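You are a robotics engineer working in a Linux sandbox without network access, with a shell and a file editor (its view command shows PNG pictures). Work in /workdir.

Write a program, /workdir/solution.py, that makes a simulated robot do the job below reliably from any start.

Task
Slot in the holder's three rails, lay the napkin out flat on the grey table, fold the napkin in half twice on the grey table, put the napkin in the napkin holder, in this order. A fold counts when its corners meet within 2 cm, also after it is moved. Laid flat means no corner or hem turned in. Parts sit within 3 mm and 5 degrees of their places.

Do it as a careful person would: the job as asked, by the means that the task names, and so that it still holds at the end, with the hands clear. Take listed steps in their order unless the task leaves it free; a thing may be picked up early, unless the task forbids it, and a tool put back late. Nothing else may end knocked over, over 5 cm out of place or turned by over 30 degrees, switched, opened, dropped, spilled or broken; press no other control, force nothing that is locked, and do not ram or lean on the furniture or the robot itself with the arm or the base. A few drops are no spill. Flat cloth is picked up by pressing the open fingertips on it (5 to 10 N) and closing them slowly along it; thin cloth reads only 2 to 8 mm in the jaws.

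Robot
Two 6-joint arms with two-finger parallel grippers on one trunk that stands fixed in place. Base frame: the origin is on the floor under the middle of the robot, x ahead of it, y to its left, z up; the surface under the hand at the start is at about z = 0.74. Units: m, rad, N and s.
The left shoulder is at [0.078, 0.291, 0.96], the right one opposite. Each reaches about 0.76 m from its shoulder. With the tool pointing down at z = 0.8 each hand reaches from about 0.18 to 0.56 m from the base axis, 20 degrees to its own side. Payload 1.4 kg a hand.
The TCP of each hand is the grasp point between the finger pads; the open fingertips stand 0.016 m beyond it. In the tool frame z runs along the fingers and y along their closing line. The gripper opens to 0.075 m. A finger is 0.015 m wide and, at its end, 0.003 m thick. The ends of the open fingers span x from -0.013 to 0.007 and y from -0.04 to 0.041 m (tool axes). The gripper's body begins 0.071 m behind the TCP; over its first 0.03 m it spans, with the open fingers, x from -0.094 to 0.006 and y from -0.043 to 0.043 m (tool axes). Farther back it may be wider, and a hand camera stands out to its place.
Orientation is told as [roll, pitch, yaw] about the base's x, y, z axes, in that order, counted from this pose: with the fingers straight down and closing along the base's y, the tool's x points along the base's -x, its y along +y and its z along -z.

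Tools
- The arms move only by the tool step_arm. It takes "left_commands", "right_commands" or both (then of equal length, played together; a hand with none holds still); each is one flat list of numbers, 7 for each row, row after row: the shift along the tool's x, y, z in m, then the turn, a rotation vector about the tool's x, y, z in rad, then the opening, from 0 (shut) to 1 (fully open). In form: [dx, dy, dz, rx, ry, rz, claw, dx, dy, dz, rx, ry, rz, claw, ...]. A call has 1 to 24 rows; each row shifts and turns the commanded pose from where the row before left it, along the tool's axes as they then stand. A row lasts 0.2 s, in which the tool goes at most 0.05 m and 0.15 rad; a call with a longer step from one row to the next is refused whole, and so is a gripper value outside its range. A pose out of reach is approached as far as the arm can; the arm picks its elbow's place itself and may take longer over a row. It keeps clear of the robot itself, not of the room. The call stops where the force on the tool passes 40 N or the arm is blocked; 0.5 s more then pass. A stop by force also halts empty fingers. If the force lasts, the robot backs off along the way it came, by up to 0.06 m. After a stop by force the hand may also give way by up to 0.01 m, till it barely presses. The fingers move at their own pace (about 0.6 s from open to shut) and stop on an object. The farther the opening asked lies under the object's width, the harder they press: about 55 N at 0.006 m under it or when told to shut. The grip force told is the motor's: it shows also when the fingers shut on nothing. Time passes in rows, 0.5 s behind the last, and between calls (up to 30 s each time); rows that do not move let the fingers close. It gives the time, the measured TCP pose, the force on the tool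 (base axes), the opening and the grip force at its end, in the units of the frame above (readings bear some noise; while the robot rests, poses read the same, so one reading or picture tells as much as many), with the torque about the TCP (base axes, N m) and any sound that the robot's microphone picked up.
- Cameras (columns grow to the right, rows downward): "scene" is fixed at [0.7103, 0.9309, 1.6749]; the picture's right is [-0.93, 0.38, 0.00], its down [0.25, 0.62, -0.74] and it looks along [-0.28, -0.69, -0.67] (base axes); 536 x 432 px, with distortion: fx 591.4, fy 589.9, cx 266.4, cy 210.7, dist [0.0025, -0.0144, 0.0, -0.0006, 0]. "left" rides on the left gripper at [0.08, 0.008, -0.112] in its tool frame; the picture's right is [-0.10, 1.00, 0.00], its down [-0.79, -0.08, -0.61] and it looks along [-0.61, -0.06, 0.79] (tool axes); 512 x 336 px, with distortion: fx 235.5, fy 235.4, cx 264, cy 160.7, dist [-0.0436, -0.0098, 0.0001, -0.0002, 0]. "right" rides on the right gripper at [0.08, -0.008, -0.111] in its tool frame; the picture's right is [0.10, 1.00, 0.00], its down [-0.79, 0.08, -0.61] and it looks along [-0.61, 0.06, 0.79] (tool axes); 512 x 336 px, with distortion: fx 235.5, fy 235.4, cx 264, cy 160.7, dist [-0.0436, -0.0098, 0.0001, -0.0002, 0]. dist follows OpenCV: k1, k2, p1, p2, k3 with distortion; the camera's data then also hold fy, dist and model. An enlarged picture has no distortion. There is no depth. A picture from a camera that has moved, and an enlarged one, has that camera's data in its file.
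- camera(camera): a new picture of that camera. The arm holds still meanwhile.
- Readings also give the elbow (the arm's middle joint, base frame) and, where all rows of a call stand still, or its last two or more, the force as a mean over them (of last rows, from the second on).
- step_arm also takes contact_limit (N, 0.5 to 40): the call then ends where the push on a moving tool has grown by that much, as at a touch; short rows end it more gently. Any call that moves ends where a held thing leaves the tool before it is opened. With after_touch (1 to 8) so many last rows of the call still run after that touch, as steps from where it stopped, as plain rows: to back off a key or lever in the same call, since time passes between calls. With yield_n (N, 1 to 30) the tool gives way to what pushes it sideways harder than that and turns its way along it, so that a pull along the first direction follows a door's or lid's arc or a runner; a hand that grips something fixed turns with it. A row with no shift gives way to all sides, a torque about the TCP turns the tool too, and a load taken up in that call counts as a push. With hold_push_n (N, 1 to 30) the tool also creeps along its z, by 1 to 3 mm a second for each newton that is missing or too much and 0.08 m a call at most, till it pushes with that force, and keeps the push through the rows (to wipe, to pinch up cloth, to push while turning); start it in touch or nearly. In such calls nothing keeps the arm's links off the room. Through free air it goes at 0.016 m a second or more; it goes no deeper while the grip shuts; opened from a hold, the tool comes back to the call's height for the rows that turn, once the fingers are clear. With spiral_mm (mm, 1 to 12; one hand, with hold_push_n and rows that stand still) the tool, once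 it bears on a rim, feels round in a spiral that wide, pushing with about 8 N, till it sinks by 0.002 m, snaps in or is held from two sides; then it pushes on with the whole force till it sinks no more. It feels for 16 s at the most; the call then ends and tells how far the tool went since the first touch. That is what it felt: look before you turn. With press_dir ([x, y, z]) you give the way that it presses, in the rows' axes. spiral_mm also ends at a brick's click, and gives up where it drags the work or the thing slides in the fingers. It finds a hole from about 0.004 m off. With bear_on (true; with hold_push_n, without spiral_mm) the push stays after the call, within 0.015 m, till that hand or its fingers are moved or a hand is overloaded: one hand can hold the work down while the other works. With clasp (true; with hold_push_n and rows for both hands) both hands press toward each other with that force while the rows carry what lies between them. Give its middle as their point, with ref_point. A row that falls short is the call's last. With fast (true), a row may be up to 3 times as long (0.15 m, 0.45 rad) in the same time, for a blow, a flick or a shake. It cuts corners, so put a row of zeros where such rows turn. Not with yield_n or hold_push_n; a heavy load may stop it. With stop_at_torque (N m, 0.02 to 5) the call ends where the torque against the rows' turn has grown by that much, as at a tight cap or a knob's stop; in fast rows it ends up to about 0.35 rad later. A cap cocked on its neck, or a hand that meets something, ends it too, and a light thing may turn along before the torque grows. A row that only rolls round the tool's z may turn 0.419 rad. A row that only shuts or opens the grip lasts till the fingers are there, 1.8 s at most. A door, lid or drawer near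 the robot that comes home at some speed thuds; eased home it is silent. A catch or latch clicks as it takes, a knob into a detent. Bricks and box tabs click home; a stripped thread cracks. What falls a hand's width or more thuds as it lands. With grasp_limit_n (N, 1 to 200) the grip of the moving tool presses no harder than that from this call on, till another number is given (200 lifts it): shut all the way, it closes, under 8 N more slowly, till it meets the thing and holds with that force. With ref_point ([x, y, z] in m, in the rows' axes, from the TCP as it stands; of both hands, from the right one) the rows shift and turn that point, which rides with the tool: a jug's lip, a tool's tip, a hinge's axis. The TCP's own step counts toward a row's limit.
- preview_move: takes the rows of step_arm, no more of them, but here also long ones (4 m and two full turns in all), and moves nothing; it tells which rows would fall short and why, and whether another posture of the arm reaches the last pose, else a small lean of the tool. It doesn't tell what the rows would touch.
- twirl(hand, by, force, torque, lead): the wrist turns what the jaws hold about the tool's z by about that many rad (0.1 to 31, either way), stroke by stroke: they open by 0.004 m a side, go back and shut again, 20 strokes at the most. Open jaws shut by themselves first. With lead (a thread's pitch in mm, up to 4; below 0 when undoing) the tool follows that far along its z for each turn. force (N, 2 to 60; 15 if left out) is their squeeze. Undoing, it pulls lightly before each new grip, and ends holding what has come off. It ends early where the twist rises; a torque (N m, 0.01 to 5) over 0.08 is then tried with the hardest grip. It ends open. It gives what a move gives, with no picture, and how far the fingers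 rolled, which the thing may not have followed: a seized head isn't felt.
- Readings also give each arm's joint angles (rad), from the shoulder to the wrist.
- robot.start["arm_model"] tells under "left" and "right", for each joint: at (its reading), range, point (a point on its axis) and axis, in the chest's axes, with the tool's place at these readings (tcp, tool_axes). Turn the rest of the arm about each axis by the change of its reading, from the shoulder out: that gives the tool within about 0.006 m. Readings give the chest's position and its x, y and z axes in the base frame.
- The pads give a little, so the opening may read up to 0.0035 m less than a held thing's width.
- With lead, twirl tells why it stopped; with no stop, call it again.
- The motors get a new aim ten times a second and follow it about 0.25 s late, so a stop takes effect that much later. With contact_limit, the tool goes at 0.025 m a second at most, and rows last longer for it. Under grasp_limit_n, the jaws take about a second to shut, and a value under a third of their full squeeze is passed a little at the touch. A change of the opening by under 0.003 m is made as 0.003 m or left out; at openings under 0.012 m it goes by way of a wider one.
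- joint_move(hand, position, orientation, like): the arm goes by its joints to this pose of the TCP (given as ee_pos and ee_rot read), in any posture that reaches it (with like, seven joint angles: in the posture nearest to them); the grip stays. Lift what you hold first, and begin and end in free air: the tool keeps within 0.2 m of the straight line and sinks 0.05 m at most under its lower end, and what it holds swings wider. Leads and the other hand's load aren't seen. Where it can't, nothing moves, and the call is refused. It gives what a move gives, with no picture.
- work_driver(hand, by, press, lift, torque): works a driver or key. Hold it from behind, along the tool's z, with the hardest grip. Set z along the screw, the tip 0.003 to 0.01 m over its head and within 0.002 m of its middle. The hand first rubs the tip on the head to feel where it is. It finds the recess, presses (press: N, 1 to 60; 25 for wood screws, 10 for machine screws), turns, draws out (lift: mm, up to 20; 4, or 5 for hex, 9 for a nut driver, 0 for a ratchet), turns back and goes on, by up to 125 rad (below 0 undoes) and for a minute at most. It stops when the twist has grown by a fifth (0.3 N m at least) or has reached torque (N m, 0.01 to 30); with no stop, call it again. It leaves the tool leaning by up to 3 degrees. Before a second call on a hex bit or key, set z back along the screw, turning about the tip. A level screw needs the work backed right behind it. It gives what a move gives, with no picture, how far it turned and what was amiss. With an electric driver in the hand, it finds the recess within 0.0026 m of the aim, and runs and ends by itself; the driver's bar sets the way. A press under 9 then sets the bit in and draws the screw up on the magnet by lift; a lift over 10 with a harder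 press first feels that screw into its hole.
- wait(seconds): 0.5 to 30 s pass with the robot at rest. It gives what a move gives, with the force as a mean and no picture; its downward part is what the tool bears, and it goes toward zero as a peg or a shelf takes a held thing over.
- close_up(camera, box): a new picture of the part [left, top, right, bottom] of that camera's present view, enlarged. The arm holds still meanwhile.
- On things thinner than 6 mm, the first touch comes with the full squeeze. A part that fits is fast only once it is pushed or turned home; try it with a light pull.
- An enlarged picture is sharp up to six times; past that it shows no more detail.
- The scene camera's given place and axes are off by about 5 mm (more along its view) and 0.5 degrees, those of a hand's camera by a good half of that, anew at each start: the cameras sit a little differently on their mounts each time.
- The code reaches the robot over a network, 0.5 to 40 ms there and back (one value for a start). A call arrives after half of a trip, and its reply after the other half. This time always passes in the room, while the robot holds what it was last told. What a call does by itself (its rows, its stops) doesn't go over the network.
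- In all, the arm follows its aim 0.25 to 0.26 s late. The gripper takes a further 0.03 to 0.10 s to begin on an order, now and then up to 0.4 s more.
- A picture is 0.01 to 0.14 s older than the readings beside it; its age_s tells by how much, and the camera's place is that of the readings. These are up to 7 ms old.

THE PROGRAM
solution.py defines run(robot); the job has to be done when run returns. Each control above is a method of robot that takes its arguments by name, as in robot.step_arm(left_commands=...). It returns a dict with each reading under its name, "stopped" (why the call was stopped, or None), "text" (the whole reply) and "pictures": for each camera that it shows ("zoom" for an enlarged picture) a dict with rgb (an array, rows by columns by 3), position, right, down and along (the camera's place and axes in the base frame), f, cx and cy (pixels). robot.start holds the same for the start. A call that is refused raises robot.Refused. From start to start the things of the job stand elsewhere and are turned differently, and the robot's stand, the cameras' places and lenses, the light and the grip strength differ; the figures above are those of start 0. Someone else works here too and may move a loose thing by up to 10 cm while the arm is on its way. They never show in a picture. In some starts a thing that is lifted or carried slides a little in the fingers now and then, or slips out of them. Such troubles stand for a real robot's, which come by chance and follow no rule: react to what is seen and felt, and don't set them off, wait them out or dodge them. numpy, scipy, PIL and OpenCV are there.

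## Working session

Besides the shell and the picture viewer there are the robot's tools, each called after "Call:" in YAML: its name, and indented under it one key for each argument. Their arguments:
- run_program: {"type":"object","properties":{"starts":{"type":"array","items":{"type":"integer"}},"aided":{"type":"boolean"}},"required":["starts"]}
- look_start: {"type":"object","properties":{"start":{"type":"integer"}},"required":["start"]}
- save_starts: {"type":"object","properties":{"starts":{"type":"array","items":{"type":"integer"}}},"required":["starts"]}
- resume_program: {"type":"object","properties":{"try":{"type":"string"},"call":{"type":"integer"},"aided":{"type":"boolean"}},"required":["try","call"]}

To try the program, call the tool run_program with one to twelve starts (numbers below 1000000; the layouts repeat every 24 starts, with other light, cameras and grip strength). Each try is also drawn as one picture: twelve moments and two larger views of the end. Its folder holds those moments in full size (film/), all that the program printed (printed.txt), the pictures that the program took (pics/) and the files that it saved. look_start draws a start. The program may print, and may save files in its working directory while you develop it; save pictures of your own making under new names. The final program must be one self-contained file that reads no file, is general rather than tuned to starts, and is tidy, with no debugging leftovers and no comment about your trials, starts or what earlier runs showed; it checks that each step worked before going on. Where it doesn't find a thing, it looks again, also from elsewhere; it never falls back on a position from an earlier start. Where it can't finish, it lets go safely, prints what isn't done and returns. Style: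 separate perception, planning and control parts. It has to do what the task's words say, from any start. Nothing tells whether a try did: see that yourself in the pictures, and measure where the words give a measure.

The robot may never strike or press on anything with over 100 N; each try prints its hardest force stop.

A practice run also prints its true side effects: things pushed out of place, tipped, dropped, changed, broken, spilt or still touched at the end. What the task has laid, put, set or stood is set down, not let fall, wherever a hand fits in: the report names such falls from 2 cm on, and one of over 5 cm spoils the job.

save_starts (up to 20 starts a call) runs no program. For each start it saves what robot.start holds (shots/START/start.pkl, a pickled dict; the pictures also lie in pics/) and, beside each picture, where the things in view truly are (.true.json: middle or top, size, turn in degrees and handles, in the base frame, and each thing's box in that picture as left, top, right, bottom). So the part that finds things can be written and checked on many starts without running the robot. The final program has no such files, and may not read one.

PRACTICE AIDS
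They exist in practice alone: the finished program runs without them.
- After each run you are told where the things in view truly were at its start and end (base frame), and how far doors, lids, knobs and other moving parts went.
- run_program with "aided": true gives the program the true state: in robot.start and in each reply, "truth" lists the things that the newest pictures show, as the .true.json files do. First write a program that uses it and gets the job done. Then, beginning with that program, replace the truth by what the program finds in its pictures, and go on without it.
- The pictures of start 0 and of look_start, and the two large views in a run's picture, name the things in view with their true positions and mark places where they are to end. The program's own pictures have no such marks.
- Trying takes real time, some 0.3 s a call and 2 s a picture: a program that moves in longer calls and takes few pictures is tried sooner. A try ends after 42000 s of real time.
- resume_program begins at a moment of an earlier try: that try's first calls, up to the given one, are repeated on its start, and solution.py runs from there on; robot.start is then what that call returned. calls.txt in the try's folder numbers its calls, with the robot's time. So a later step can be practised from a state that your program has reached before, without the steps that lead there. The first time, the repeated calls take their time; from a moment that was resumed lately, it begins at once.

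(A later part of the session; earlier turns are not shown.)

Call:
run_program:
  starts: [384,385,386,387,388,389,390,391,392,393,394,395]
  aided: true

```text
start 384: the program ran to its end; ended at 1036 s after 690 calls; force stops 0; side effects: none; picture: runs/130_start384/film.png
truly, at the start (base frame, m): rhinestone rail middle [0.286, 0.281, 0.752], turned -99.0 degrees; rhinestone rail middle [0.338, 0.253, 0.752], turned 87.0 degrees; rhinestone rail middle [0.372, 0.257, 0.752], turned -89.0 degrees; napkin middle [0.458, -0.135, 0.755], its own corners [[0.472, -0.083, 0.741], [0.554, -0.101, 0.756], [0.523, -0.224, 0.741], [0.333, -0.131, 0.741]], 37% lying open; grey table top [0.595, -0.02, 0.74], turned -90.0 degrees; napkin holder top [0.54, 0.255, 0.748], turned -90.0 degrees; napkin holder middle [0.54, 0.255, 0.766], turned -90.0 degrees; little drawer middle [0.344, 0.505, 0.755], turned -90.0 degrees; little drawer middle [0.499, 0.465, 0.755], turned -90.0 degrees
truly, at the end (base frame, m): rhinestone rail middle [0.539, 0.141, 0.76], turned -180.0 degrees; rhinestone rail middle [0.537, 0.371, 0.76], turned -180.0 degrees; rhinestone rail middle [0.654, 0.258, 0.76], turned -90.0 degrees; napkin middle [0.524, 0.255, 0.753], its own corners [[0.438, 0.189, 0.753], [0.436, 0.206, 0.75], [0.436, 0.194, 0.752], [0.437, 0.19, 0.752]], 24% lying open; grey table top [0.595, -0.02, 0.74], turned -90.0 degrees; napkin holder top [0.539, 0.256, 0.748], turned -90.0 degrees; little drawer middle [0.344, 0.505, 0.755], turned -90.0 degrees; red tape gun middle [0.449, -0.526, 0.769], turned 10.0 degrees; little drawer middle [0.344, 0.63, 0.755], turned -90.0 degrees; little drawer middle [0.499, 0.465, 0.755], turned -90.0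 degrees; chest top middle [0.505, 0.608, 0.755], turned -90.0 degrees; napkin holder middle [0.539, 0.256, 0.766], turned -90.0 degrees; brown carton left bottom flap middle [0.358, -0.715, 0.748], turned to 0.0 degrees (shut 90.0, open 0.0); brown carton front bottom flap middle [0.354, -0.74, 0.742], turned to 0.0 degrees (shut 90.0, open 0.0); brown carton left wall middle [0.445, -0.715, 0.748], turned to 2.0 degrees (shut 90.0, open 0.0); brown carton middle [0.445, -0.74, 0.742], turned -90.0 degrees
truly, parts that move: brown carton left bottom flap turns from 90 (shut) to 0 (open) degrees: 0 at the start, 0 to 0 on the way, 0 at the end; brown carton front bottom flap turns from 90 (shut) to 0 (open) degrees: 0 at the start, 0 to 0 on the way, 0 at the end; brown carton left wall turns from 90 (shut) to 0 (open) degrees: 2 at the start, 2 to 2 on the way, 2 at the end; brown carton left top flap turns from 90 (shut) to 0 (open) degrees: 0 at the start, 0 to 0 on the way, 0 at the end
Done: the rails are slotted in and the folded napkin lies in the holder.

start 385: the program ran to its end; ended at 1337 s after 850 calls; force stops 0; side effects: napkin is still touched; picture: runs/130_start385/film.png
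truly, at the start (base frame, m): rhinestone rail middle [0.287, 0.23, 0.752], turned -85.0 degrees; rhinestone rail middle [0.336, 0.361, 0.752], turned -96.0 degrees; rhinestone rail middle [0.384, 0.341, 0.752], turned -88.0 degrees; napkin middle [0.424, -0.054, 0.756], its own corners [[0.466, -0.03, 0.741], [0.476, -0.049, 0.758], [0.451, -0.188, 0.741], [0.314, -0.009, 0.741]], 33% lying open; grey table top [0.595, 0.03, 0.74], turned -90.0 degrees; napkin holder top [0.54, 0.305, 0.748], turned -90.0 degrees; napkin holder middle [0.54, 0.305, 0.766], turned -90.0 degrees; little drawer middle [0.499, 0.515, 0.755], turned -90.0 degrees; little drawer middle [0.344, 0.555, 0.755], turned -90.0 degrees
truly, at the end (base frame, m): rhinestone rail middle [0.539, 0.19, 0.76], turned 0.0 degrees; rhinestone rail middle [0.538, 0.42, 0.76], turned -180.0 degrees; rhinestone rail middle [0.655, 0.307, 0.76], turned 90.0 degrees; napkin middle [0.385, 0.069, 0.947], its own corners [[0.423, 0.007, 0.871], [0.413, 0.033, 1.163], [0.423, 0.068, 0.868], [0.359, 0.097, 0.759]], 15% lying open; grey table top [0.595, 0.03, 0.74], turned -90.0 degrees; napkin holder top [0.539, 0.305, 0.748], turned -90.0 degrees; little drawer middle [0.344, 0.555, 0.755], turned -90.0 degrees; little drawer middle [0.499, 0.515, 0.755], turned -90.0 degrees; little drawer middle [0.344, 0.68, 0.755], turned -90.0 degrees; napkin holder middle [0.539, 0.305, 0.766], turned -90.0 degrees; chest top middle [0.505, 0.658, 0.755], turned -90.0 degrees
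truly, parts that move: brown carton left bottom flap turns from 90 (shut) to 0 (open) degrees: 0 at the start, 0 to 0 on the way, 0 at the end; brown carton left wall turns from 90 (shut) to 0 (open) degrees: 2 at the start, 2 to 2 on the way, 2 at the end; brown carton left top flap turns from 90 (shut) to 0 (open) degrees: 0 at the start, 0 to 0 on the way, 0 at the end; brown carton front bottom flap turns from 90 (shut) to 0 (open) degrees: 0 at the start, 0 to 0 on the way, 0 at the end; brown carton back bottom flap turns from 90 (shut) to 0 (open) degrees: 0 at the start, 0 to 0 on the way, 0 at the end

start 386: the program ran to its end; ended at 1300 s after 862 calls; force stops 0; side effects: napkin is still touched; picture: runs/130_start386/film.png
truly, at the start (base frame, m): rhinestone rail middle [0.294, 0.263, 0.752], turned -86.0 degrees; rhinestone rail middle [0.34, 0.225, 0.752], turned -86.0 degrees; rhinestone rail middle [0.379, 0.228, 0.752], turned -91.0 degrees; napkin middle [0.462, -0.142, 0.756], its own corners [[0.494, -0.1, 0.741], [0.538, -0.132, 0.757], [0.489, -0.286, 0.741], [0.357, -0.078, 0.741]], 32% lying open; grey table top [0.595, -0.07, 0.74], turned -90.0 degrees; napkin holder top [0.54, 0.205, 0.748], turned -90.0 degrees; napkin holder middle [0.54, 0.205, 0.766], turned -90.0 degrees; little drawer middle [0.344, 0.455, 0.755], turned -90.0 degrees; little drawer middle [0.499, 0.415, 0.755], turned -90.0 degrees; little drawer middle [0.344, 0.58, 0.755], turned -90.0 degrees; chest top middle [0.505, 0.558, 0.755], turned -90.0 degrees
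truly, at the end (base frame, m): rhinestone rail middle [0.538, 0.321, 0.76], turned 0.0 degrees; rhinestone rail middle [0.654, 0.205, 0.76], turned -90.0 degrees; rhinestone rail middle [0.539, 0.091, 0.76], turned 0.0 degrees; napkin middle [0.442, -0.143, 0.742], its own corners [[0.271, 0.019, 0.741], [0.589, 0.008, 0.758], [0.611, -0.296, 0.741], [0.28, -0.314, 0.741]], 96% lying open; grey table top [0.595, -0.07, 0.74], turned -90.0 degrees; napkin holder top [0.54, 0.206, 0.748], turned -90.0 degrees; napkin holder middle [0.54, 0.206, 0.766], turned -90.0 degrees; red tape gun middle [0.449, -0.576, 0.769], turned 10.0 degrees
truly, parts that move: brown carton left bottom flap turns from 90 (shut) to 0 (open) degrees: 0 at the start, 0 to 0 on the way, 0 at the end; brown carton left wall turns from 90 (shut) to 0 (open) degrees: 2 at the start, 2 to 2 on the way, 2 at the end; brown carton front bottom flap turns from 90 (shut) to 0 (open) degrees: 0 at the start, 0 to 0 on the way, 0 at the end

start 387: the program ran to its end; ended at 803 s after 518 calls; force stops 0; side effects: none; picture: runs/130_start387/film.png
truly, at the start (base frame, m): rhinestone rail middle [0.255, 0.262, 0.752], turned -94.0 degrees; rhinestone rail middle [0.207, 0.322, 0.752], turned 90.0 degrees; rhinestone rail middle [0.297, 0.345, 0.752], turned 89.0 degrees; napkin middle [0.425, -0.049, 0.754], its own corners [[0.468, -0.017, 0.741], [0.518, -0.084, 0.741], [0.451, -0.183, 0.741], [0.314, 0.034, 0.741]], 36% lying open; grey table top [0.545, 0.03, 0.74], turned -90.0 degrees; napkin holder top [0.49, 0.305, 0.748], turned -90.0 degrees; napkin holder middle [0.49, 0.305, 0.766], turned -90.0 degrees; little drawer middle [0.449, 0.515, 0.755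], turned -90.0 degrees; little drawer middle [0.294, 0.555, 0.755], turned -90.0 degrees; little drawer middle [0.294, 0.68, 0.755], turned -90.0 degrees; chest top middle [0.455, 0.658, 0.755], turned -90.0 degrees
truly, at the end (base frame, m): rhinestone rail middle [0.488, 0.42, 0.76], turned 0.0 degrees; rhinestone rail middle [0.489, 0.19, 0.76], turned 0.0 degrees; rhinestone rail middle [0.605, 0.306, 0.76], turned -90.0 degrees; napkin middle [0.482, 0.303, 0.751], its own corners [[0.403, 0.228, 0.752], [0.401, 0.226, 0.751], [0.398, 0.226, 0.75], [0.399, 0.231, 0.749]], 27% lying open; grey table top [0.545, 0.03, 0.74], turned -90.0 degrees; napkin holder top [0.489, 0.305, 0.748], turned -90.0 degrees; red tape gun middle [0.399, -0.476, 0.769], turned 10.0 degrees; little drawer middle [0.294, 0.555, 0.755], turned -90.0 degrees; little drawer middle [0.449, 0.515, 0.755], turned -90.0 degrees; napkin holder middle [0.489, 0.305, 0.766], turned -90.0 degrees; brown carton left bottom flap middle [0.308, -0.665, 0.748], turned to 0.0 degrees (shut 90.0, open 0.0); little drawer middle [0.294, 0.68, 0.755], turned -90.0 degrees; brown carton left wall middle [0.395, -0.665, 0.748], turned to 2.0 degrees (shut 90.0, open 0.0); brown carton front bottom flap middle [0.304, -0.69, 0.742], turned to 0.0 degrees (shut 90.0, open 0.0); chest top middle [0.455, 0.658, 0.755], turned -90.0 degrees; brown carton middle [0.395, -0.69, 0.742], turned -90.0 degrees
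truly, parts that move: brown carton left wall turns from 90 (shut) to 0 (open) degrees: 2 at the start, 2 to 2 on the way, 2 at the end; brown carton left top flap turns from 90 (shut) to 0 (open) degrees: 0 at the start, 0 to 0 on the way, 0 at the end; brown carton left bottom flap turns from 90 (shut) to 0 (open) degrees: 0 at the start, 0 to 0 on the way, 0 at the end; brown carton front bottom flap turns from 90 (shut) to 0 (open) degrees: 0 at the start, 0 to 0 on the way, 0 at the end
Done: the rails are slotted in and the folded napkin lies in the holder.

start 388: the program ran to its end; ended at 1363 s after 860 calls; force stops 0; side effects: napkin is still touched; picture: runs/130_start388/film.png
truly, at the start (base frame, m): rhinestone rail middle [0.3, 0.164, 0.752], turned -93.0 degrees; rhinestone rail middle [0.338, 0.188, 0.752], turned -92.0 degrees; rhinestone rail middle [0.381, 0.176, 0.752], turned -94.0 degrees; napkin middle [0.415, -0.202, 0.757], its own corners [[0.457, -0.169, 0.741], [0.469, -0.221, 0.79], [0.443, -0.327, 0.741], [0.331, -0.13, 0.741]], 30% lying open; grey table top [0.595, -0.07, 0.74], turned -90.0 degrees; napkin holder top [0.54, 0.205, 0.748], turned -90.0 degrees; napkin holder middle [0.54, 0.205, 0.766], turned -90.0 degrees; little drawer middle [0.344, 0.455, 0.755], turned -90.0 degrees; little drawer middle [0.499, 0.415, 0.755], turned -90.0 degrees
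truly, at the end (base frame, m): rhinestone rail middle [0.541, 0.091, 0.76], turned 0.0 degrees; rhinestone rail middle [0.539, 0.321, 0.76], turned 0.0 degrees; rhinestone rail middle [0.655, 0.206, 0.76], turned -90.0 degrees; napkin middle [0.425, -0.168, 0.742], its own corners [[0.213, -0.131, 0.706], [0.444, 0.029, 0.754], [0.66, -0.196, 0.742], [0.401, -0.38, 0.754]], 93% lying open; grey table top [0.595, -0.07, 0.74], turned -90.0 degrees; napkin holder top [0.54, 0.205, 0.748], turned -90.0 degrees; napkin holder middle [0.54, 0.205, 0.766], turned -90.0 degrees; red tape gun middle [0.449, -0.576, 0.769], turned 10.0 degrees
truly, parts that move: brown carton left bottom flap turns from 90 (shut) to 0 (open) degrees: 0 at the start, 0 to 0 on the way, 0 at the end; brown carton left wall turns from 90 (shut) to 0 (open) degrees: 2 at the start, 2 to 2 on the way, 2 at the end; brown carton front bottom flap turns from 90 (shut) to 0 (open) degrees: 0 at the start, 0 to 0 on the way, 0 at the end

start 389: the program ran to its end; ended at 1291 s after 833 calls; force stops 0; side effects: napkin is still touched; picture: runs/130_start389/film.png
truly, at the start (base frame, m): rhinestone rail middle [0.275, 0.223, 0.752], turned -90.0 degrees; rhinestone rail middle [0.333, 0.14, 0.752], turned -84.0 degrees; rhinestone rail middle [0.389, 0.204, 0.752], turned -89.0 degrees; napkin middle [0.512, -0.21, 0.759], its own corners [[0.538, -0.168, 0.741], [0.608, -0.231, 0.743], [0.516, -0.357, 0.741], [0.448, -0.176, 0.741]], 30% lying open; grey table top [0.595, -0.07, 0.74], turned -90.0 degrees; napkin holder top [0.54, 0.205, 0.748], turned -90.0 degrees; little drawer middle [0.344, 0.58, 0.755], turned -90.0 degrees; little drawer middle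 [0.344, 0.455, 0.755], turned -90.0 degrees; chest top middle [0.505, 0.558, 0.755], turned -90.0 degrees; little drawer middle [0.499, 0.415, 0.755], turned -90.0 degrees; chest base middle [0.495, 0.73, 0.812], turned -90.0 degrees; pearl cap middle [0.305, 0.83, 0.753], turned -90.0 degrees; pearl cap middle [0.355, 0.83, 0.753], turned -90.0 degrees; grooved post middle [0.425, 0.855, 0.807], turned -90.0 degrees; pearl cap middle [0.305, 0.88, 0.753], turned -90.0 degrees; pearl cap middle [0.355, 0.88, 0.753], turned -90.0 degrees
truly, at the end (base frame, m): rhinestone rail middle [0.539, 0.091, 0.76], turned 0.0 degrees; rhinestone rail middle [0.537, 0.321, 0.76], turned 0.0 degrees; rhinestone rail middle [0.653, 0.207, 0.76], turned -90.0 degrees; napkin middle [0.518, -0.17, 0.743], its own corners [[0.451, -0.262, 0.741], [0.463, -0.266, 0.748], [0.459, -0.26, 0.746], [0.459, -0.256, 0.747]], 27% lying open; grey table top [0.595, -0.07, 0.74], turned -90.0 degrees; napkin holder top [0.539, 0.206, 0.748], turned -90.0 degrees; napkin holder middle [0.539, 0.206, 0.766], turned -90.0 degrees; red tape gun middle [0.449, -0.576, 0.769], turned 10.0 degrees
truly, parts that move: brown carton left bottom flap turns from 90 (shut) to 0 (open) degrees: 0 at the start, 0 to 0 on the way, 0 at the end; brown carton left wall turns from 90 (shut) to 0 (open) degrees: 2 at the start, 2 to 2 on the way, 2 at the end; brown carton front bottom flap turns from 90 (shut) to 0 (open) degrees: 0 at the start, 0 to 0 on the way, 0 at the end

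start 390: the program ran to its end; ended at 1209 s after 803 calls; force stops 0; side effects: napkin is still touched; picture: runs/130_start390/film.png
truly, at the start (base frame, m): rhinestone rail middle [0.229, 0.191, 0.752], turned 97.0 degrees; rhinestone rail middle [0.286, 0.133, 0.752], turned -93.0 degrees; rhinestone rail middle [0.339, 0.021, 0.752], turned -90.0 degrees; napkin middle [0.435, -0.24, 0.757], its own corners [[0.47, -0.215, 0.741], [0.519, -0.275, 0.741], [0.443, -0.365, 0.741], [0.34, -0.149, 0.742]], 32% lying open; grey table top [0.545, -0.17, 0.74], turned -90.0 degrees; napkin holder top [0.49, 0.105, 0.748], turned -90.0 degrees; napkin holder middle [0.49, 0.105, 0.766], turned -90.0 degrees; little drawer middle [0.294, 0.355, 0.755], turned -90.0 degrees; little drawer middle [0.449, 0.315, 0.755], turned -90.0 degrees
truly, at the end (base frame, m): rhinestone rail middle [0.488, -0.008, 0.76], turned -180.0 degrees; rhinestone rail middle [0.487, 0.222, 0.76], turned 0.0 degrees; rhinestone rail middle [0.604, 0.107, 0.76], turned -90.0 degrees; napkin middle [0.387, -0.279, 0.742], its own corners [[0.368, -0.501, 0.741], [0.596, -0.334, 0.757], [0.429, -0.059, 0.753], [0.173, -0.24, 0.712]], 91% lying open; grey table top [0.545, -0.17, 0.74], turned -90.0 degrees; napkin holder top [0.488, 0.106, 0.748], turned -90.0 degrees; napkin holder middle [0.488, 0.106, 0.766], turned -90.0 degrees; red tape gun middle [0.399, -0.676, 0.769], turned 10.0 degrees
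truly, parts that move: brown carton left wall turns from 90 (shut) to 0 (open) degrees: 2 at the start, 2 to 2 on the way, 2 at the end

start 391: the program ran to its end; ended at 872 s after 557 calls; force stops 0; side effects: none; picture: runs/130_start391/film.png
truly, at the start (base frame, m): rhinestone rail middle [0.203, 0.166, 0.752], turned -91.0 degrees; rhinestone rail middle [0.236, 0.188, 0.752], turned -92.0 degrees; rhinestone rail middle [0.274, 0.16, 0.752], turned -93.0 degrees; napkin middle [0.356, -0.144, 0.757], its own corners [[0.411, -0.12, 0.741], [0.461, -0.184, 0.754], [0.333, -0.251, 0.746], [0.279, -0.039, 0.741]], 34% lying open; grey table top [0.495, -0.07, 0.74], turned -90.0 degrees; napkin holder top [0.44, 0.205, 0.748], turned -90.0 degrees; napkin holder middle [0.44, 0.205, 0.766], turned -90.0 degrees; little drawer middle [0.399, 0.415, 0.755], turned -90.0 degrees; little drawer middle [0.244, 0.455, 0.755], turned -90.0 degrees; chest top middle [0.405, 0.558, 0.755], turned -90.0 degrees
truly, at the end (base frame, m): rhinestone rail middle [0.439, 0.091, 0.76], turned 0.0 degrees; rhinestone rail middle [0.439, 0.321, 0.76], turned 0.0 degrees; rhinestone rail middle [0.554, 0.205, 0.76], turned -90.0 degrees; napkin middle [0.427, 0.206, 0.752], its own corners [[0.345, 0.134, 0.751], [0.34, 0.133, 0.749], [0.345, 0.132, 0.749], [0.349, 0.135, 0.752]], 26% lying open; grey table top [0.495, -0.07, 0.74], turned -90.0 degrees; napkin holder top [0.44, 0.206, 0.748], turned -90.0 degrees; little drawer middle [0.244, 0.455, 0.755], turned -90.0 degrees; little drawer middle [0.399, 0.415, 0.755], turned -90.0 degrees; red tape gun middle [0.349, -0.576, 0.769], turned 10.0 degrees; little drawer middle [0.244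, 0.58, 0.755], turned -90.0 degrees; chest top middle [0.405, 0.558, 0.755], turned -90.0 degrees; napkin holder middle [0.44, 0.206, 0.766], turned -90.0 degrees; chest base middle [0.395, 0.73, 0.812], turned -90.0 degrees; brown carton left wall middle [0.345, -0.765, 0.748], turned to 2.0 degrees (shut 90.0, open 0.0); brown carton left bottom flap middle [0.258, -0.765, 0.748], turned to 0.0 degrees (shut 90.0, open 0.0); chest leaflet middle [0.66, 0.588, 0.873], turned -89.0 degrees
truly, parts that move: brown carton left bottom flap turns from 90 (shut) to 0 (open) degrees: 0 at the start, 0 to 0 on the way, 0 at the end; brown carton left wall turns from 90 (shut) to 0 (open) degrees: 2 at the start, 2 to 2 on the way, 2 at the end; brown carton left top flap turns from 90 (shut) to 0 (open) degrees: 0 at the start, 0 to 0 on the way, 0 at the end; brown carton front bottom flap turns from 90 (shut) to 0 (open) degrees: 0 at the start, 0 to 0 on the way, 0 at the end
Done: the rails are slotted in and the folded napkin lies in the holder.

start 392: the program ran to its end; ended at 1238 s after 772 calls; force stops 0; side effects: napkin is still touched; picture: runs/130_start392/film.png
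truly, at the start (base frame, m): rhinestone rail middle [0.228, 0.154, 0.752], turned -89.0 degrees; rhinestone rail middle [0.267, 0.079, 0.752], turned -87.0 degrees; rhinestone rail middle [0.306, 0.007, 0.752], turned -88.0 degrees; napkin middle [0.447, -0.193, 0.756], its own corners [[0.462, -0.139, 0.741], [0.539, -0.176, 0.741], [0.497, -0.276, 0.741], [0.325, -0.155, 0.741]], 33% lying open; grey table top [0.545, -0.12, 0.74], turned -90.0 degrees; napkin holder top [0.49, 0.155, 0.748], turned -90.0 degrees; napkin holder middle [0.49, 0.155, 0.766], turned -90.0 degrees; little drawer middle [0.294, 0.405, 0.755], turned -90.0 degrees; little drawer middle [0.449, 0.365, 0.755], turned -90.0 degrees
truly, at the end (base frame, m): rhinestone rail middle [0.489, 0.042, 0.76], turned 0.0 degrees; rhinestone rail middle [0.487, 0.272, 0.76], turned 0.0 degrees; rhinestone rail middle [0.603, 0.158, 0.76], turned -90.0 degrees; napkin middle [0.272, -0.184, 0.725], its own corners [[0.183, -0.321, 0.621], [0.392, -0.364, 0.741], [0.44, -0.037, 0.741], [0.188, -0.026, 0.665]], 71% lying open; grey table top [0.545, -0.12, 0.74], turned -90.0 degrees; napkin holder top [0.489, 0.157, 0.748], turned -90.0 degrees; napkin holder middle [0.489, 0.157, 0.766], turned -90.0 degrees; red tape gun middle [0.399, -0.626, 0.769], turned 10.0 degrees
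truly, parts that move: brown carton left bottom flap turns from 90 (shut) to 0 (open) degrees: 0 at the start, 0 to 0 on the way, 0 at the end; brown carton back bottom flap turns from 90 (shut) to 0 (open) degrees: 0 at the start, 0 to 0 on the way, 0 at the end; brown carton front bottom flap turns from 90 (shut) to 0 (open) degrees: 0 at the start, 0 to 0 on the way, 0 at the end; brown carton left wall turns from 90 (shut) to 0 (open) degrees: 2 at the start, 2 to 2 on the way, 2 at the end

start 393: the program ran to its end; ended at 654 s after 433 calls; force stops 0; side effects: none; picture: runs/130_start393/film.png
truly, at the start (base frame, m): rhinestone rail middle [0.286, 0.138, 0.752], turned 85.0 degrees; rhinestone rail middle [0.339, 0.204, 0.752], turned -90.0 degrees; rhinestone rail middle [0.379, 0.207, 0.752], turned -93.0 degrees; napkin middle [0.431, -0.233, 0.756], its own corners [[0.448, -0.18, 0.741], [0.524, -0.227, 0.741], [0.456, -0.309, 0.741], [0.299, -0.184, 0.742]], 35% lying open; grey table top [0.595, -0.07, 0.74], turned -90.0 degrees; napkin holder top [0.54, 0.205, 0.748], turned -90.0 degrees; napkin holder middle [0.54, 0.205, 0.766], turned -90.0 degrees; little drawer middle [0.344, 0.455, 0.755], turned -90.0 degrees; little drawer middle [0.499, 0.415, 0.755], turned -90.0 degrees; little drawer middle [0.344, 0.58, 0.755], turned -90.0 degrees
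truly, at the end (base frame, m): rhinestone rail middle [0.539, 0.091, 0.76], turned -180.0 degrees; rhinestone rail middle [0.538, 0.321, 0.76], turned 0.0 degrees; rhinestone rail middle [0.655, 0.206, 0.76], turned -90.0 degrees; napkin middle [0.53, 0.192, 0.751], its own corners [[0.447, 0.114, 0.75], [0.445, 0.12, 0.75], [0.444, 0.12, 0.752], [0.447, 0.123, 0.749]], 26% lying open; grey table top [0.595, -0.07, 0.74], turned -90.0 degrees; napkin holder top [0.539, 0.206, 0.748], turned -90.0 degrees; little drawer middle [0.344, 0.455, 0.755], turned -90.0 degrees; little drawer middle [0.344, 0.58, 0.755], turned -90.0 degrees; red tape gun middle [0.449, -0.576, 0.769], turned 10.0 degrees; little drawer middle [0.499, 0.415, 0.755], turned -90.0 degrees; chest top middle [0.505, 0.558, 0.755], turned -90.0 degrees; napkin holder middle [0.539, 0.206, 0.766], turned -90.0 degrees; brown carton left bottom flap middle [0.358, -0.765, 0.748], turned to 0.0 degrees (shut 90.0, open 0.0); chest base middle [0.495, 0.73, 0.812], turned -90.0 degrees; brown carton left wall middle [0.445, -0.765, 0.748], turned to 2.0 degrees (shut 90.0, open 0.0); brown carton front bottom flap middle [0.354, -0.79, 0.742], turned to 0.0 degrees (shut 90.0, open 0.0)
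truly, parts that move: brown carton left bottom flap turns from 90 (shut) to 0 (open) degrees: 0 at the start, 0 to 0 on the way, 0 at the end; brown carton front bottom flap turns from 90 (shut) to 0 (open) degrees: 0 at the start, 0 to 0 on the way, 0 at the end; brown carton left wall turns from 90 (shut) to 0 (open) degrees: 2 at the start, 2 to 2 on the way, 2 at the end; brown carton left top flap turns from 90 (shut) to 0 (open) degrees: 0 at the start, 0 to 0 on the way, 0 at the end
Done: the rails are slotted in and the folded napkin lies in the holder.

start 394: the program ran to its end; ended at 1099 s after 700 calls; force stops 0; side effects: napkin is still touched; picture: runs/130_start394/film.png
truly, at the start (base frame, m): rhinestone rail middle [0.191, 0.121, 0.752], turned -86.0 degrees; rhinestone rail middle [0.231, 0.157, 0.752], turned -89.0 degrees; rhinestone rail middle [0.271, 0.048, 0.752], turned -91.0 degrees; napkin middle [0.432, -0.236, 0.757], its own corners [[0.458, -0.187, 0.741], [0.526, -0.209, 0.751], [0.45, -0.307, 0.751], [0.31, -0.251, 0.741]], 33% lying open; grey table top [0.495, -0.12, 0.74], turned -90.0 degrees; napkin holder top [0.44, 0.155, 0.748], turned -90.0 degrees; napkin holder middle [0.44, 0.155, 0.766], turned -90.0 degrees; little drawer middle [0.399, 0.365, 0.755], turned -90.0 degrees; little drawer middle [0.244, 0.405, 0.755], turned -90.0 degrees
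truly, at the end (base frame, m): rhinestone rail middle [0.44, 0.041, 0.76], turned 0.0 degrees; rhinestone rail middle [0.438, 0.271, 0.76], turned 0.0 degrees; rhinestone rail middle [0.554, 0.155, 0.76], turned -90.0 degrees; napkin middle [0.347, -0.241, 0.766], its own corners [[0.337, -0.028, 0.754], [0.376, -0.266, 0.741], [0.355, -0.349, 0.791], [0.338, -0.258, 0.74]], 24% lying open; grey table top [0.495, -0.12, 0.74], turned -90.0 degrees; napkin holder top [0.44, 0.155, 0.748], turned -90.0 degrees; napkin holder middle [0.44, 0.155, 0.766], turned -90.0 degrees; red tape gun middle [0.349, -0.626, 0.769], turned 10.0 degrees; little drawer middle [0.399, 0.365, 0.755], turned -90.0 degrees
truly, parts that move: brown carton left bottom flap turns from 90 (shut) to 0 (open) degrees: 0 at the start, 0 to 0 on the way, 0 at the end; brown carton left wall turns from 90 (shut) to 0 (open) degrees: 2 at the start, 2 to 2 on the way, 2 at the end; brown carton left top flap turns from 90 (shut) to 0 (open) degrees: 0 at the start, 0 to 0 on the way, 0 at the end

start 395: the program ran to its end; ended at 1221 s after 772 calls; force stops 1, the hardest at 42 N; side effects: none; picture: runs/130_start395/film.png
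truly, at the start (base frame, m): rhinestone rail middle [0.286, 0.271, 0.752], turned -87.0 degrees; rhinestone rail middle [0.337, 0.31, 0.752], turned -88.0 degrees; rhinestone rail middle [0.38, 0.295, 0.752], turned -88.0 degrees; napkin middle [0.44, -0.113, 0.756], its own corners [[0.479, -0.082, 0.741], [0.528, -0.141, 0.742], [0.477, -0.198, 0.742], [0.338, -0.049, 0.741]], 27% lying open; grey table top [0.595, -0.02, 0.74], turned -90.0 degrees; napkin holder top [0.54, 0.255, 0.748], turned -90.0 degrees; napkin holder middle [0.54, 0.255, 0.766], turned -90.0 degrees; little drawer middle [0.344, 0.505, 0.755], turned -90.0 degrees; little drawer middle [0.499, 0.465, 0.755], turned -90.0 degrees
truly, at the end (base frame, m): rhinestone rail middle [0.54, 0.141, 0.76], turned 0.0 degrees; rhinestone rail middle [0.538, 0.37, 0.76], turned 0.0 degrees; rhinestone rail middle [0.655, 0.256, 0.76], turned -90.0 degrees; napkin middle [0.532, 0.241, 0.752], its own corners [[0.453, 0.163, 0.761], [0.452, 0.164, 0.75], [0.455, 0.165, 0.75], [0.451, 0.161, 0.749]], 25% lying open; grey table top [0.595, -0.02, 0.74], turned -90.0 degrees; napkin holder top [0.54, 0.255, 0.748], turned -90.0 degrees; little drawer middle [0.344, 0.505, 0.755], turned -90.0 degrees; red tape gun middle [0.449, -0.526, 0.769], turned 10.0 degrees; little drawer middle [0.344, 0.63, 0.755], turned -90.0 degrees; little drawer middle [0.499, 0.465, 0.755], turned -90.0 degrees; chest top middle [0.505, 0.608, 0.755], turned -90.0 degrees; brown carton left bottom flap middle [0.358, -0.715, 0.748], turned to 0.0 degrees (shut 90.0, open 0.0); napkin holder middle [0.54, 0.255, 0.766], turned -90.0 degrees; brown carton front bottom flap middle [0.354, -0.74, 0.742], turned to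 0.0 degrees (shut 90.0, open 0.0); brown carton left wall middle [0.445, -0.715, 0.748], turned to 2.0 degrees (shut 90.0, open 0.0); brown carton middle [0.445, -0.74, 0.742], turned -90.0 degrees
truly, parts that move: brown carton left wall turns from 90 (shut) to 0 (open) degrees: 2 at the start, 2 to 2 on the way, 2 at the end; brown carton left top flap turns from 90 (shut) to 0 (open) degrees: 0 at the start, 0 to 0 on the way, 0 at the end; brown carton left bottom flap turns from 90 (shut) to 0 (open) degrees: 0 at the start, 0 to 0 on the way, 0 at the end; brown carton front bottom flap turns from 90 (shut) to 0 (open) degrees: 0 at the start, 0 to 0 on the way, 0 at the end; brown carton front top flap turns from 90 (shut) to 0 (open) degrees: 0 at the start, 0 to 0 on the way, 0 at the end
Done: the rails are slotted in and the folded napkin lies in the holder.
```

```bash
cd /workdir && python st.py '130_*' | cut -c1-900; cat t103.py | head -50
```

```text
384:  >.37 | U:b c3 a32 >.25 | U:1 ca TAKE TOW >.29 | U:a cc a21 >.57 | COMB >.8 | SLIDE >.75 | SLIDE >.71 | T*:10 !other >.91 | COMB >.98 | sh-6 >.0 | sh0 >.99 | FLAT@1711 sk3 pinchLR f8/3 f14/10 FOLD1 True l35/30 l32/27 l6/19 m15/29 >.25 | SLIDE FOLD2 True >.25 | SLIDE >.25 | >.25 | t15/28 >.24 | h5/17 st0.01 DONE [2495]
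385:  >.33 | U:- c0 a01 >.42 | U:- ca a01 >.46 | U:- c0 a0b >.77 | COMB >.87 | >.83 | COMB >.83 | T*:d0 >.81 | COMB >.91 | >.86 | COMB >.97 | Tf*:10 >.76 | COMB >.98 | >.97 | sh-6 >.99 | sh-1 >.98 | >.92 | SLIDE-SQUARE >.93 | COMB >.98 | FLAT@2505 sk5 pinchLR f17/13 f6/24 FOLD1 True l27/9 l27/18 l24/17 l24/14 l27/15 FOLD2 False >.27 | U:b watchdog [2997]
386:  >.32 | U:- cnone TOW >.22 | U:0 U:1 c2 a2 TOW >.29 | U:2 c0 a01 >.66 | COMB >.97 | FLAT@1432 sk3 pinchLR f8/4 f6/4 FOLD1 True l22/22 l18/19 l26/26 l16/16 m15/15 >.27 | SLIDE FOLD2 True >.27 | SLIDE >.27 | >.27 | t15/15 >.26 | >.26 | t15/15 >.27 | h18/27 stNone PUT False >.27 | TAKEOUT >.26 | U:c c3 a32 >.62 | COMB >.87 | >.84 | COMB watchdog [2998]
387:  >.36 | U:- c0 a01 >.55 | COMB >.76 | SLIDE >.75 | T:12 >.91 | COMB >.97 | sh-9 >.98 | FLAT@995 sk2 pinchLR f11/6 f99/1 FOLD1 True l20/18 l6/10 m8/12 >.26 | SLIDE FOLD2 True >.26 | SLIDE >.26 | >.26 | t5/12 >.27 | h5/6 st0.00 DONE [1778]
388:  >.3 | U:- U:3 c1 a10 >.3 | U:- c2 a23 >.8 | COMB >.97 | >.95 | COMB >.98 | sh-10 >.0 | sh0 >.98 | FLAT@1413 sk2 pinchLR f29/23 FOLD1 False >.52 | U:- cb a1 TOW >.33 | U:d c- a03 >.63 | T:-d >.44 | U:- c2 a21 >.69 | COMB >.95 | >.91 | COMB >.97 | >.86 | COMB >.98 | watchdog [2998]
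389:  >.3 | U:- c0 a01 >.62 | COMB >.91 | >.88 | COMB >.98 | sh-11 >.0 | >.93 | sh15 >.96 | COMB >.98 | sh16 >.0 | FLAT@1179 sk6 pinchLR f9/5 f7/7 FOLD1 True l26/26 l19/19 l22/22 l25/25 l22/23 FOLD2 False >.27 | U:- c3 TAKE TOW >.33 | U:a c2 a21 >.89 | COMB >.97 | sh-5 >.99 | FLAT@2457 sk6 pinchLR f5/7 f7/11 FOLD1 True l24/21 l19/16 l16/12 m14/15 >.26 | SLIDE FOLD2 True >.27 | SLIDE >.27 | >.27 | t15/14 watchdog [2994]
390:  >.32 | U:- c0 a01 >.79 | COMB T:0b >.69 | COMB Tf*:d2 >.72 | COMB >.98 | sh-10 >.98 | FLAT@1028 sk9 pinchLR f6/5 f19/13 FOLD1 True l33/33 l29/29 l25/25 l18/19 l25/24 FOLD2 False >.26 | U:- U:- cnone TOW >.28 | U:- cnone TOW >.27 | U:1 U:- cnone TOW >.36 | U:2 U:- c2 a21 >.62 | Tf*:30 >.78 | COMB >.96 | sh-4 >.99 | watchdog [2999]
391:  >.34 | U:a c3 a23 >.45 | U:a c2 a2 TOW >.27 | U:- U:c c3 a01 !other >.8 | COMB >.99 | FLAT@1396 sk6 pinchLR f14/17 f13/21 FOLD1 True l6/10 m16/17 >.26 | SLIDE FOLD2 True >.26 | SLIDE >.26 | >.26 | t6/14 >.26 | h6/10 st0.00 DONE [2142]
392:  >.33 | U:- c0 a01 >.85 | COMB >.99 | sh-2 >.0 | FLAT@728 sk5 pinchLR f19/5 f99/13 FOLD1 True l6/4 m5/8 >.25 | SLIDE FOLD2 True >.25 | SLIDE >.25 | >.25 | t5/13 >.25 | h21/23 stNone PUT False >.25 | TAKEOUT >.22 | U:c c3 a31 >.24 | U:a U:1 cd a30 >.24 | U:d U:2 c0 a03 >.82 | COMB >.98 | >.93 | COMB watchdog [2993]
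393:  >.35 | U:- c1 a10 >.83 | COMB >.99 | sh-1 >.99 | FLAT@644 sk6 pinchLR f13/28 f8/6 FOLD1 True l16/15 l6/14 m12/14 >.27 | SLIDE FOLD2 True >.27 | SLIDE >.27 | >.27 | t11/14 >.26 | h8/9 st0.00 DONE [1511]
394:  >.33 | U:c ca a03 !joint >.26 | U:d cd a0d >.31 | U:- cb a2 TOW >.19 | U:2 c0 TAKE TOW >.18 | U:- U:- TAKE >.18 | U:- U:- cc a23 >.44 | U:d cc a20 >.31 | U:- cnone TOW >.24 | U:1 U:2 c0 a0 TOW >.25 | U:c U:c c0 watchdog [2971]
395:  >.27 | U:- c0 a0b >.64 | COMB >.95 | sh17 >.97 | FLAT@828 sk12 pinchLR f7/17 f7/6 FOLD1 True FOLD2 False >.51 | U:- U:2 cnone TOW >.25 | U:a cnone TOW >.22 | U:2 U:0 c2 a23 >.57 | U:- !force U:d c1 a10 >.73 | COMB >.97 | sh-4 >.99 | FLAT@2339 sk5 pinchLR f14/16 f7/8 FOLD1 True l6/5 m8/13 >.26 | SLIDE FOLD2 True >.27 | SLIDE >.26 | >.26 | t6/13 >.25 | h6/12 st0.00 DONE [2912]
import glob,re,ast,numpy as np
rows=[]
for run in sorted(glob.glob('runs/1[12][0-9]_*')):
    if int(run[5:8])<113: continue
    try: L=open(run+'/log.txt').read().splitlines()
    except: continue
    for i,l in enumerate(L):
        if l.startswith('NAPKIN z-pinched'):
            g=lambda s:np.array(ast.literal_eval(re.search(r'\[\[.*\]\]',s)[0]),float)
            p=g(l); j=max(k for k in range(i) if L[k].startswith('NAPKIN check1')) if any(x.startswith('NAPKIN check1') for x in L[:i]) else None
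            nxt=[x for x in L[i:i+40] if x.startswith(('NAPKIN z-laid','X laid'))]
            if j is None or not nxt: continue
            f=g(L[j]); e=g(nxt[0])[:4]; o=np.argsort(f[:,1]); R=sorted(o[:2],key=lambda k:f[k,0]); Lf=sorted(o[2:],key=lambda k:f[k,0])
            d=lambda c,s:np.linalg.norm(c[s[0]]-c[s[1]])
            yaw=lambda c,s:np.arctan2(*(c[s[1]]-c[s[0]])[1::-1])
            w=[x for x in L[j:i] if x.startswith('  widths')]
            rows.append((max(d(e,Lf),d(e,R)),f"{run[5:8]}_{run[14:]} gap L{d(e,Lf):.0f} R{d(e,R):.0f} | took L{d(f,Lf)-d(p,Lf):.0f} R{d(f,R)-d(p,R):.0f} turn {100*(yaw(p,Lf)-yaw(f,Lf)):.0f} {100*(yaw(p,R)-yaw(f,R)):.0f} yaw{100*yaw(f,R):.0f} z{(f[Lf+R,2]-741).astype(int)} top{1000*float(L[j].split()[5])-740:.0f} n{len(w)} "+re.sub(r"[a-z':{} ]+|0\.00|0\.045"," ",w[-1])))
for g,s in sorted(rows): print(re.sub(' +',' ',s))
```

```bash
cd /workdir && grep -H "^GAP " runs/130_*/log.txt | sed 's/runs.130_start//; s/.log.txt:GAP//' | awk '{a[$1]=a[$1]" "$2":"$3"/"$5} END{for(k in a) print k, a[k]}' | sort; grep -l ERROR runs/130_*/log.txt
```

```text
384  f:8/3 f:14/10 l:35/30 l:32/27 l:6/19 m:15/29 table-top:15/28 holder-top:5/17
385  f:17/13 f:6/24 l:27/9 l:27/18 l:24/17 l:24/14 l:27/15
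386  f:8/4 f:6/4 l:22/22 l:18/19 l:26/26 l:16/16 m:15/15 table-top:15/15 table-top:15/15 holder-top:18/27
387  f:11/6 f:99/1 l:20/18 l:6/10 m:8/12 table-top:5/12 holder-top:5/6
388  f:29/23
389  f:9/5 f:7/7 l:26/26 l:19/19 l:22/22 l:25/25 l:22/23 f:5/7 f:7/11 l:24/21 l:19/16 l:16/12 m:14/15 table-top:15/14
390  f:6/5 f:19/13 l:33/33 l:29/29 l:25/25 l:18/19 l:25/24
391  f:14/17 f:13/21 l:6/10 m:16/17 table-top:6/14 holder-top:6/10
392  f:19/5 f:99/13 l:6/4 m:5/8 table-top:5/13 holder-top:21/23
393  f:13/28 f:8/6 l:16/15 l:6/14 m:12/14 table-top:11/14 holder-top:8/9
395  f:7/17 f:7/6 f:14/16 f:7/8 l:6/5 m:8/13 table-top:6/13 holder-top:6/12
```

```bash
cd /workdir && sed -i "s#runs/1\[12\]\[0-9\]_\*#runs/1[123][0-9]_*#" t103.py t104.py && python t103.py | grep -E "^130" ; cat t104.py; python t104.py | tail -42 | cut -c1-220
```

```text
130_386 gap L4 R4 | took L36 R38 turn 3 -0 yaw2 z[0 0 0 1] top10 n1 18, 2 [0.1, -1.3]
130_387 gap L6 R1 | took L39 R39 turn 0 2 yaw4 z[0 0 3 0] top6 n1 22, 19 [-1.0, -1.9]
130_389 gap L5 R7 | took L38 R36 turn 0 -1 yaw-7 z[0 0 0 7] top8 n1 19, 19 [-0.9, 0.5]
130_384 gap L3 R10 | took L37 R39 turn 1 1 yaw5 z[0 0 2 0] top6 n1 18, 18 [-1.6, -2.0]
130_389 gap L7 R11 | took L37 R47 turn -3 -5 yaw-8 z[0 0 9 0] top10 n1 22, 19 [2.6, 1.2]
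130_390 gap L5 R13 | took L35 R48 turn 2 3 yaw11 z[ 0 0 0 10] top11 n1 21, 18 [1.1, 3.4]
130_392 gap L5 R13 | took L36 R38 turn -1 -1 yaw-8 z[14 1 0 11] top15 n1 17, 17 [-1.4, 1.0]
130_395 gap L16 R8 | took L39 R39 turn -0 -1 yaw3 z[15 9 0 0] top16 n1 19, 19 [-1.0, -2.2]
130_395 gap L17 R6 | took L50 R38 turn -2 -2 yaw8 z[10 0 8 0] top11 n1 17, 19 [1.2, -1.8]
130_391 gap L17 R21 | took L36 R66 turn -3 -6 yaw0 z[0 0 0 4] top10 n1 21, 18 [0.3, 2.3]
130_388 gap L23 R13 | took L103 R33 turn 6 8 yaw-3 z[0 0 0 0] top15 n1 19, 19 [-2.1, -0.5]
130_385 gap L13 R24 | took L34 R52 turn -5 -8 yaw5 z[9 0 0 1] top11 n1 17, 17 [-1.3, 0.0]
130_393 gap L28 R6 | took L37 R38 turn -0 2 yaw2 z[9 0 1 0] top10 n1 19, 19 [-0.1, 0.8]
import glob,re,ast,numpy as np
g=lambda s:np.array(ast.literal_eval(re.search(r'\[\[.*\]\]',s)[0]),float)
for run in sorted(glob.glob('runs/1[123][0-9]_*')):
    if int(run[5:8])<118: continue
    try: T=open(run+'/log.txt').read()
    except: continue
    for part in T.split('\nFLAT\n')[1:]:
        L=part.splitlines(); pi=[l for l in L if l.startswith('NAPKIN z-pinched')]
        if not pi: continue
        f=g(pi[0]); o=np.argsort(f[:,1]); R=sorted(o[:2],key=lambda k:f[k,0]); Lf=sorted(o[2:],key=lambda k:f[k,0]); ids=[Lf[1],Lf[0],R[0],R[1]]
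        out=[]; wg=lambda c:np.linalg.norm(c[:,None]-c,axis=-1).max()
        la=[l for l in L if l.startswith('NAPKIN z-laid')]
        if not la: continue
        c=g(la[0])[ids]; out.append(f"f {wg(c[:2]):.0f},{wg(c[2:]):.0f}")
        for tag in ('at0.12','land'):
            h=[l for l in L if l.startswith('HEM '+tag+' ')]
            if h: c=g(h[0])[:4][ids]; out.append(f"low {(c[2]-c[3]).astype(int)}" if tag!='land' else f"land {wg(c):.0f}")
        gaps=[]; last=None
        for i,l in enumerate(L):
            if l.startswith('NAPKIN check4'): c=g(l)[ids]
            if l.startswith('SHEET'): yaw=float(l.split(']')[1].split()[0])
            m=re.match(r'GAP (t|h)\S* (\d+) true (\d+)',l)
            if m:
                gaps.append(f"{m[1]}{m[2]}/{m[3]}"); Rm=np.array([[np.cos(yaw),np.sin(yaw),0],[np.sin(yaw),-np.cos(yaw),0],[0,0,1]]); e=c@Rm.T; e-=[e[:,0].max(),e[:,1].max(),e[:,2].min()]
                if last is None or int(m[2])<18: last=e.round().astype(int).tolist()
            if l.startswith('AREA'): break
        if gaps: print(run[5:8],run[14:],re.sub(' +',' ',' '.join(out)),*gaps[:5],str(last).replace(' ',''))
118 190 f 20,18 low [5 2 0] land 30 t39/44 [[-15,-6,2],[0,-10,0],[-43,0,1],[-38,0,0]]
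118 194 f 11,11 low [-12 -5 0] land 34 t11/19 t13/19 [[0,-9,7],[0,-9,1],[-4,-3,0],[-15,0,0]]
118 194 f 4,9 low [-3 -8 1] land 35 t14/13 t15/13 [[-7,-5,2],[0,-10,2],[-4,-9,1],[-9,0,0]]
120 195 f 4,3 low [-6 -4 1] land 25 t5/7 t6/7 [[0,0,1],[-3,0,1],[-2,-6,0],[-7,-1,0]]
120 218 f 11,4 low [-9 -7 0] land 27 t5/11 t11/11 [[0,-1,3],[0,-2,2],[0,-7,1],[-9,0,0]]
121 201 f 6,6 low [-19 -6 0] land 24 t19/19 [[-8,-6,3],[-12,-5,2],[0,-4,0],[-18,0,0]]
121 201 f 12,9 low [0 1 2] land 31 t8/12 t9/12 [[-12,-3,5],[0,-4,2],[-6,0,2],[-5,-1,0]]
121 203 f 6,10 low [-16 -7 0] land 44 t19/18 [[-8,-9,5],[-6,-15,2],[0,-9,0],[-16,0,2]]
121 209 f 9,6 low [ -8 -12 0] land 39 t13/17 t18/17 [[-7,-5,15],[0,-3,4],[-2,-11,0],[-12,0,0]]
121 211 f 3,5 low [ -1 -24 -3] land 38 t12/16 t16/16 [[-10,-1,6],[-7,-3,6],[0,-11,0],[-12,0,0]]
121 221 f 6,7 low [ -6 -11 0] land 40 t13/13 t14/13 [[-8,-10,9],[-5,-6,4],[0,-9,0],[-9,0,1]]
122 222 f 16,22 low [-13 -8 6] land 36 t19/19 t19/19 [[0,-5,5],[-4,-9,2],[-5,-6,1],[-18,0,0]]
122 222 f 8,20 low [-33 7 10] land 43 t22/41 [[-38,-5,5],[-40,-6,5],[0,0,10],[-31,-10,0]]
122 224 f 6,5 low [-8 -6 0] land 40 t7/12 t10/12 h6/10 h16/10 [[-6,-2,8],[0,0,2],[0,-6,1],[-4,-2,0]]
122 230 f 7,7 low [-8 -1 1] land 35 t5/11 t6/11 h5/6 h7/6 [[-5,-1,3],[0,-2,2],[-1,0,1],[-6,-1,0]]
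122 232 f 1,3 low [-17 -9 0] land 35 t7/17 t10/17 [[-5,-7,1],[-5,-4,0],[0,0,0],[-8,-15,0]]
122 234 f 2,7 low [-10 -4 0] land 30 t5/11 t10/11 h6/11 h20/11 [[-8,0,8],[-3,0,9],[0,-2,0],[-8,-1,0]]
122 236 f 4,14 low [-8 -3 6] land 33 t15/22 t22/22 [[0,-13,3],[0,-12,2],[-9,-3,1],[-17,0,0]]
122 236 f 10,12 low [-8 -8 0] land 29 t10/14 t18/14 h6/9 h13/9 [[-8,0,5],[0,-2,6],[-1,-1,0],[-6,0,0]]
122 238 f 37,11 low [-24 -98 -6] land 116 t13/117 t15/117 [[-33,-4,2],[-86,-109,1],[0,-103,0],[-43,0,0]]
123 241 f 4,2 low [-10 -1 0] land 32 t12/20 t12/20 t12/21 t13/21 h5/6 [[0,-2,5],[-2,-5,2],[-3,-1,1],[-3,0,0]]
123 243 f 9,5 low [-20 -6 -1] land 27 t5/22 t6/22 h18/18 h17/18 h17/18 [[-13,0,3],[-5,-7,0],[0,-12,0],[-8,-10,0]]
123 245 f 6,6 low [ 4 -28 -5] land 43 t8/30 t13/30 h21/25 h16/25 h23/25 [[-22,-6,6],[-10,-3,3],[0,-16,0],[-15,0,3]]
123 249 f 8,5 low [-4 -8 8] land 25 t13/13 t14/13 h12/14 h22/14 [[-3,-12,5],[0,-10,4],[-5,-2,9],[-7,0,0]]
123 251 f 7,20 low [-26 12 0] land 38 t5/31 t9/31 h5/12 h12/12 [[-3,0,5],[0,-4,5],[-5,-1,0],[-10,-1,0]]
123 257 f 7,8 low [-13 -3 1] land 27 t9/24 t8/24 t8/24 t8/24 h6/14 [[-3,0,13],[-1,-3,5],[0,-1,2],[-8,0,0]]
123 263 f 6,7 low [-9 -3 0] land 36 t7/13 t7/13 h26/32 h26/32 [[-2,-5,2],[0,-6,0],[-3,-3,0],[-11,0,0]]
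123 263 f 3,6 low [-9 1 1] land 25 t5/21 t7/21 h5/34 h6/34 [[-2,-6,0],[0,-8,0],[-26,0,1],[-33,0,0]]
128 318 f 12,11 low [-16 -12 -2] land 30 t21/34 [[-5,-6,11],[-10,-31,13],[0,-12,0],[-18,0,2]]
128 321 f 17,22 low [ 16 -11 1] land 38 t12/24 h11/28 [[0,-7,17],[-5,-3,14],[-21,-13,0],[-5,0,0]]
128 323 f 3,4 low [-10 -10 1] land 28 t14/13 h5/13 [[-4,0,2],[0,-2,1],[-4,-2,0],[-13,-1,0]]
128 325 f 6,6 low [-11 -19 -2] land 45 t22/22 [[-12,-6,7],[-11,-4,1],[0,-17,0],[-14,0,1]]
128 330 f 5,3 low [-13 -4 1] land 28 t23/24 [[0,-9,6],[-3,-10,4],[-8,-3,0],[-21,0,0]]
128 332 f 7,8 low [-2 -1 1] land 24 t10/10 h11/12 [[-5,-7,2],[0,-7,0],[-10,0,1],[-8,0,1]]
130 384 f 3,10 low [-30 2 -4] land 30 t15/28 h5/17 [[-5,-1,2],[-17,0,0],[0,-4,3],[-1,-3,2]]
130 386 f 4,4 low [-10 -20 0] land 36 t15/15 t15/15 h18/27 [[-11,-8,3],[-4,-10,1],[0,-11,1],[-10,0,0]]
130 387 f 6,1 low [-16 -8 3] land 31 t5/12 h5/6 [[-2,-5,3],[0,-3,2],[0,0,1],[-5,-1,0]]
130 389 f 7,11 low [ -6 -20 3] land 33 t15/14 [[-11,-9,7],[-7,-7,5],[0,-11,7],[-5,0,0]]
130 391 f 17,21 low [ 0 11 0] land 37 t6/14 h6/10 [[-3,-9,3],[-2,-5,2],[-1,0,0],[0,-5,0]]
130 392 f 5,13 low [ 2 -3 1] land 32 t5/13 h21/23 [[-1,-5,1],[0,-3,0],[-13,-3,1],[-11,0,0]]
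130 393 f 28,6 low [-13 -5 2] land 34 t11/14 h8/9 [[-6,0,3],[-6,-1,1],[0,-4,1],[-9,-3,0]]
130 395 f 16,8 low [ 0 -5 0] land 42 t6/13 h6/12 [[-2,-2,12],[-3,-1,1],[-4,-4,1],[0,0,0]]
```

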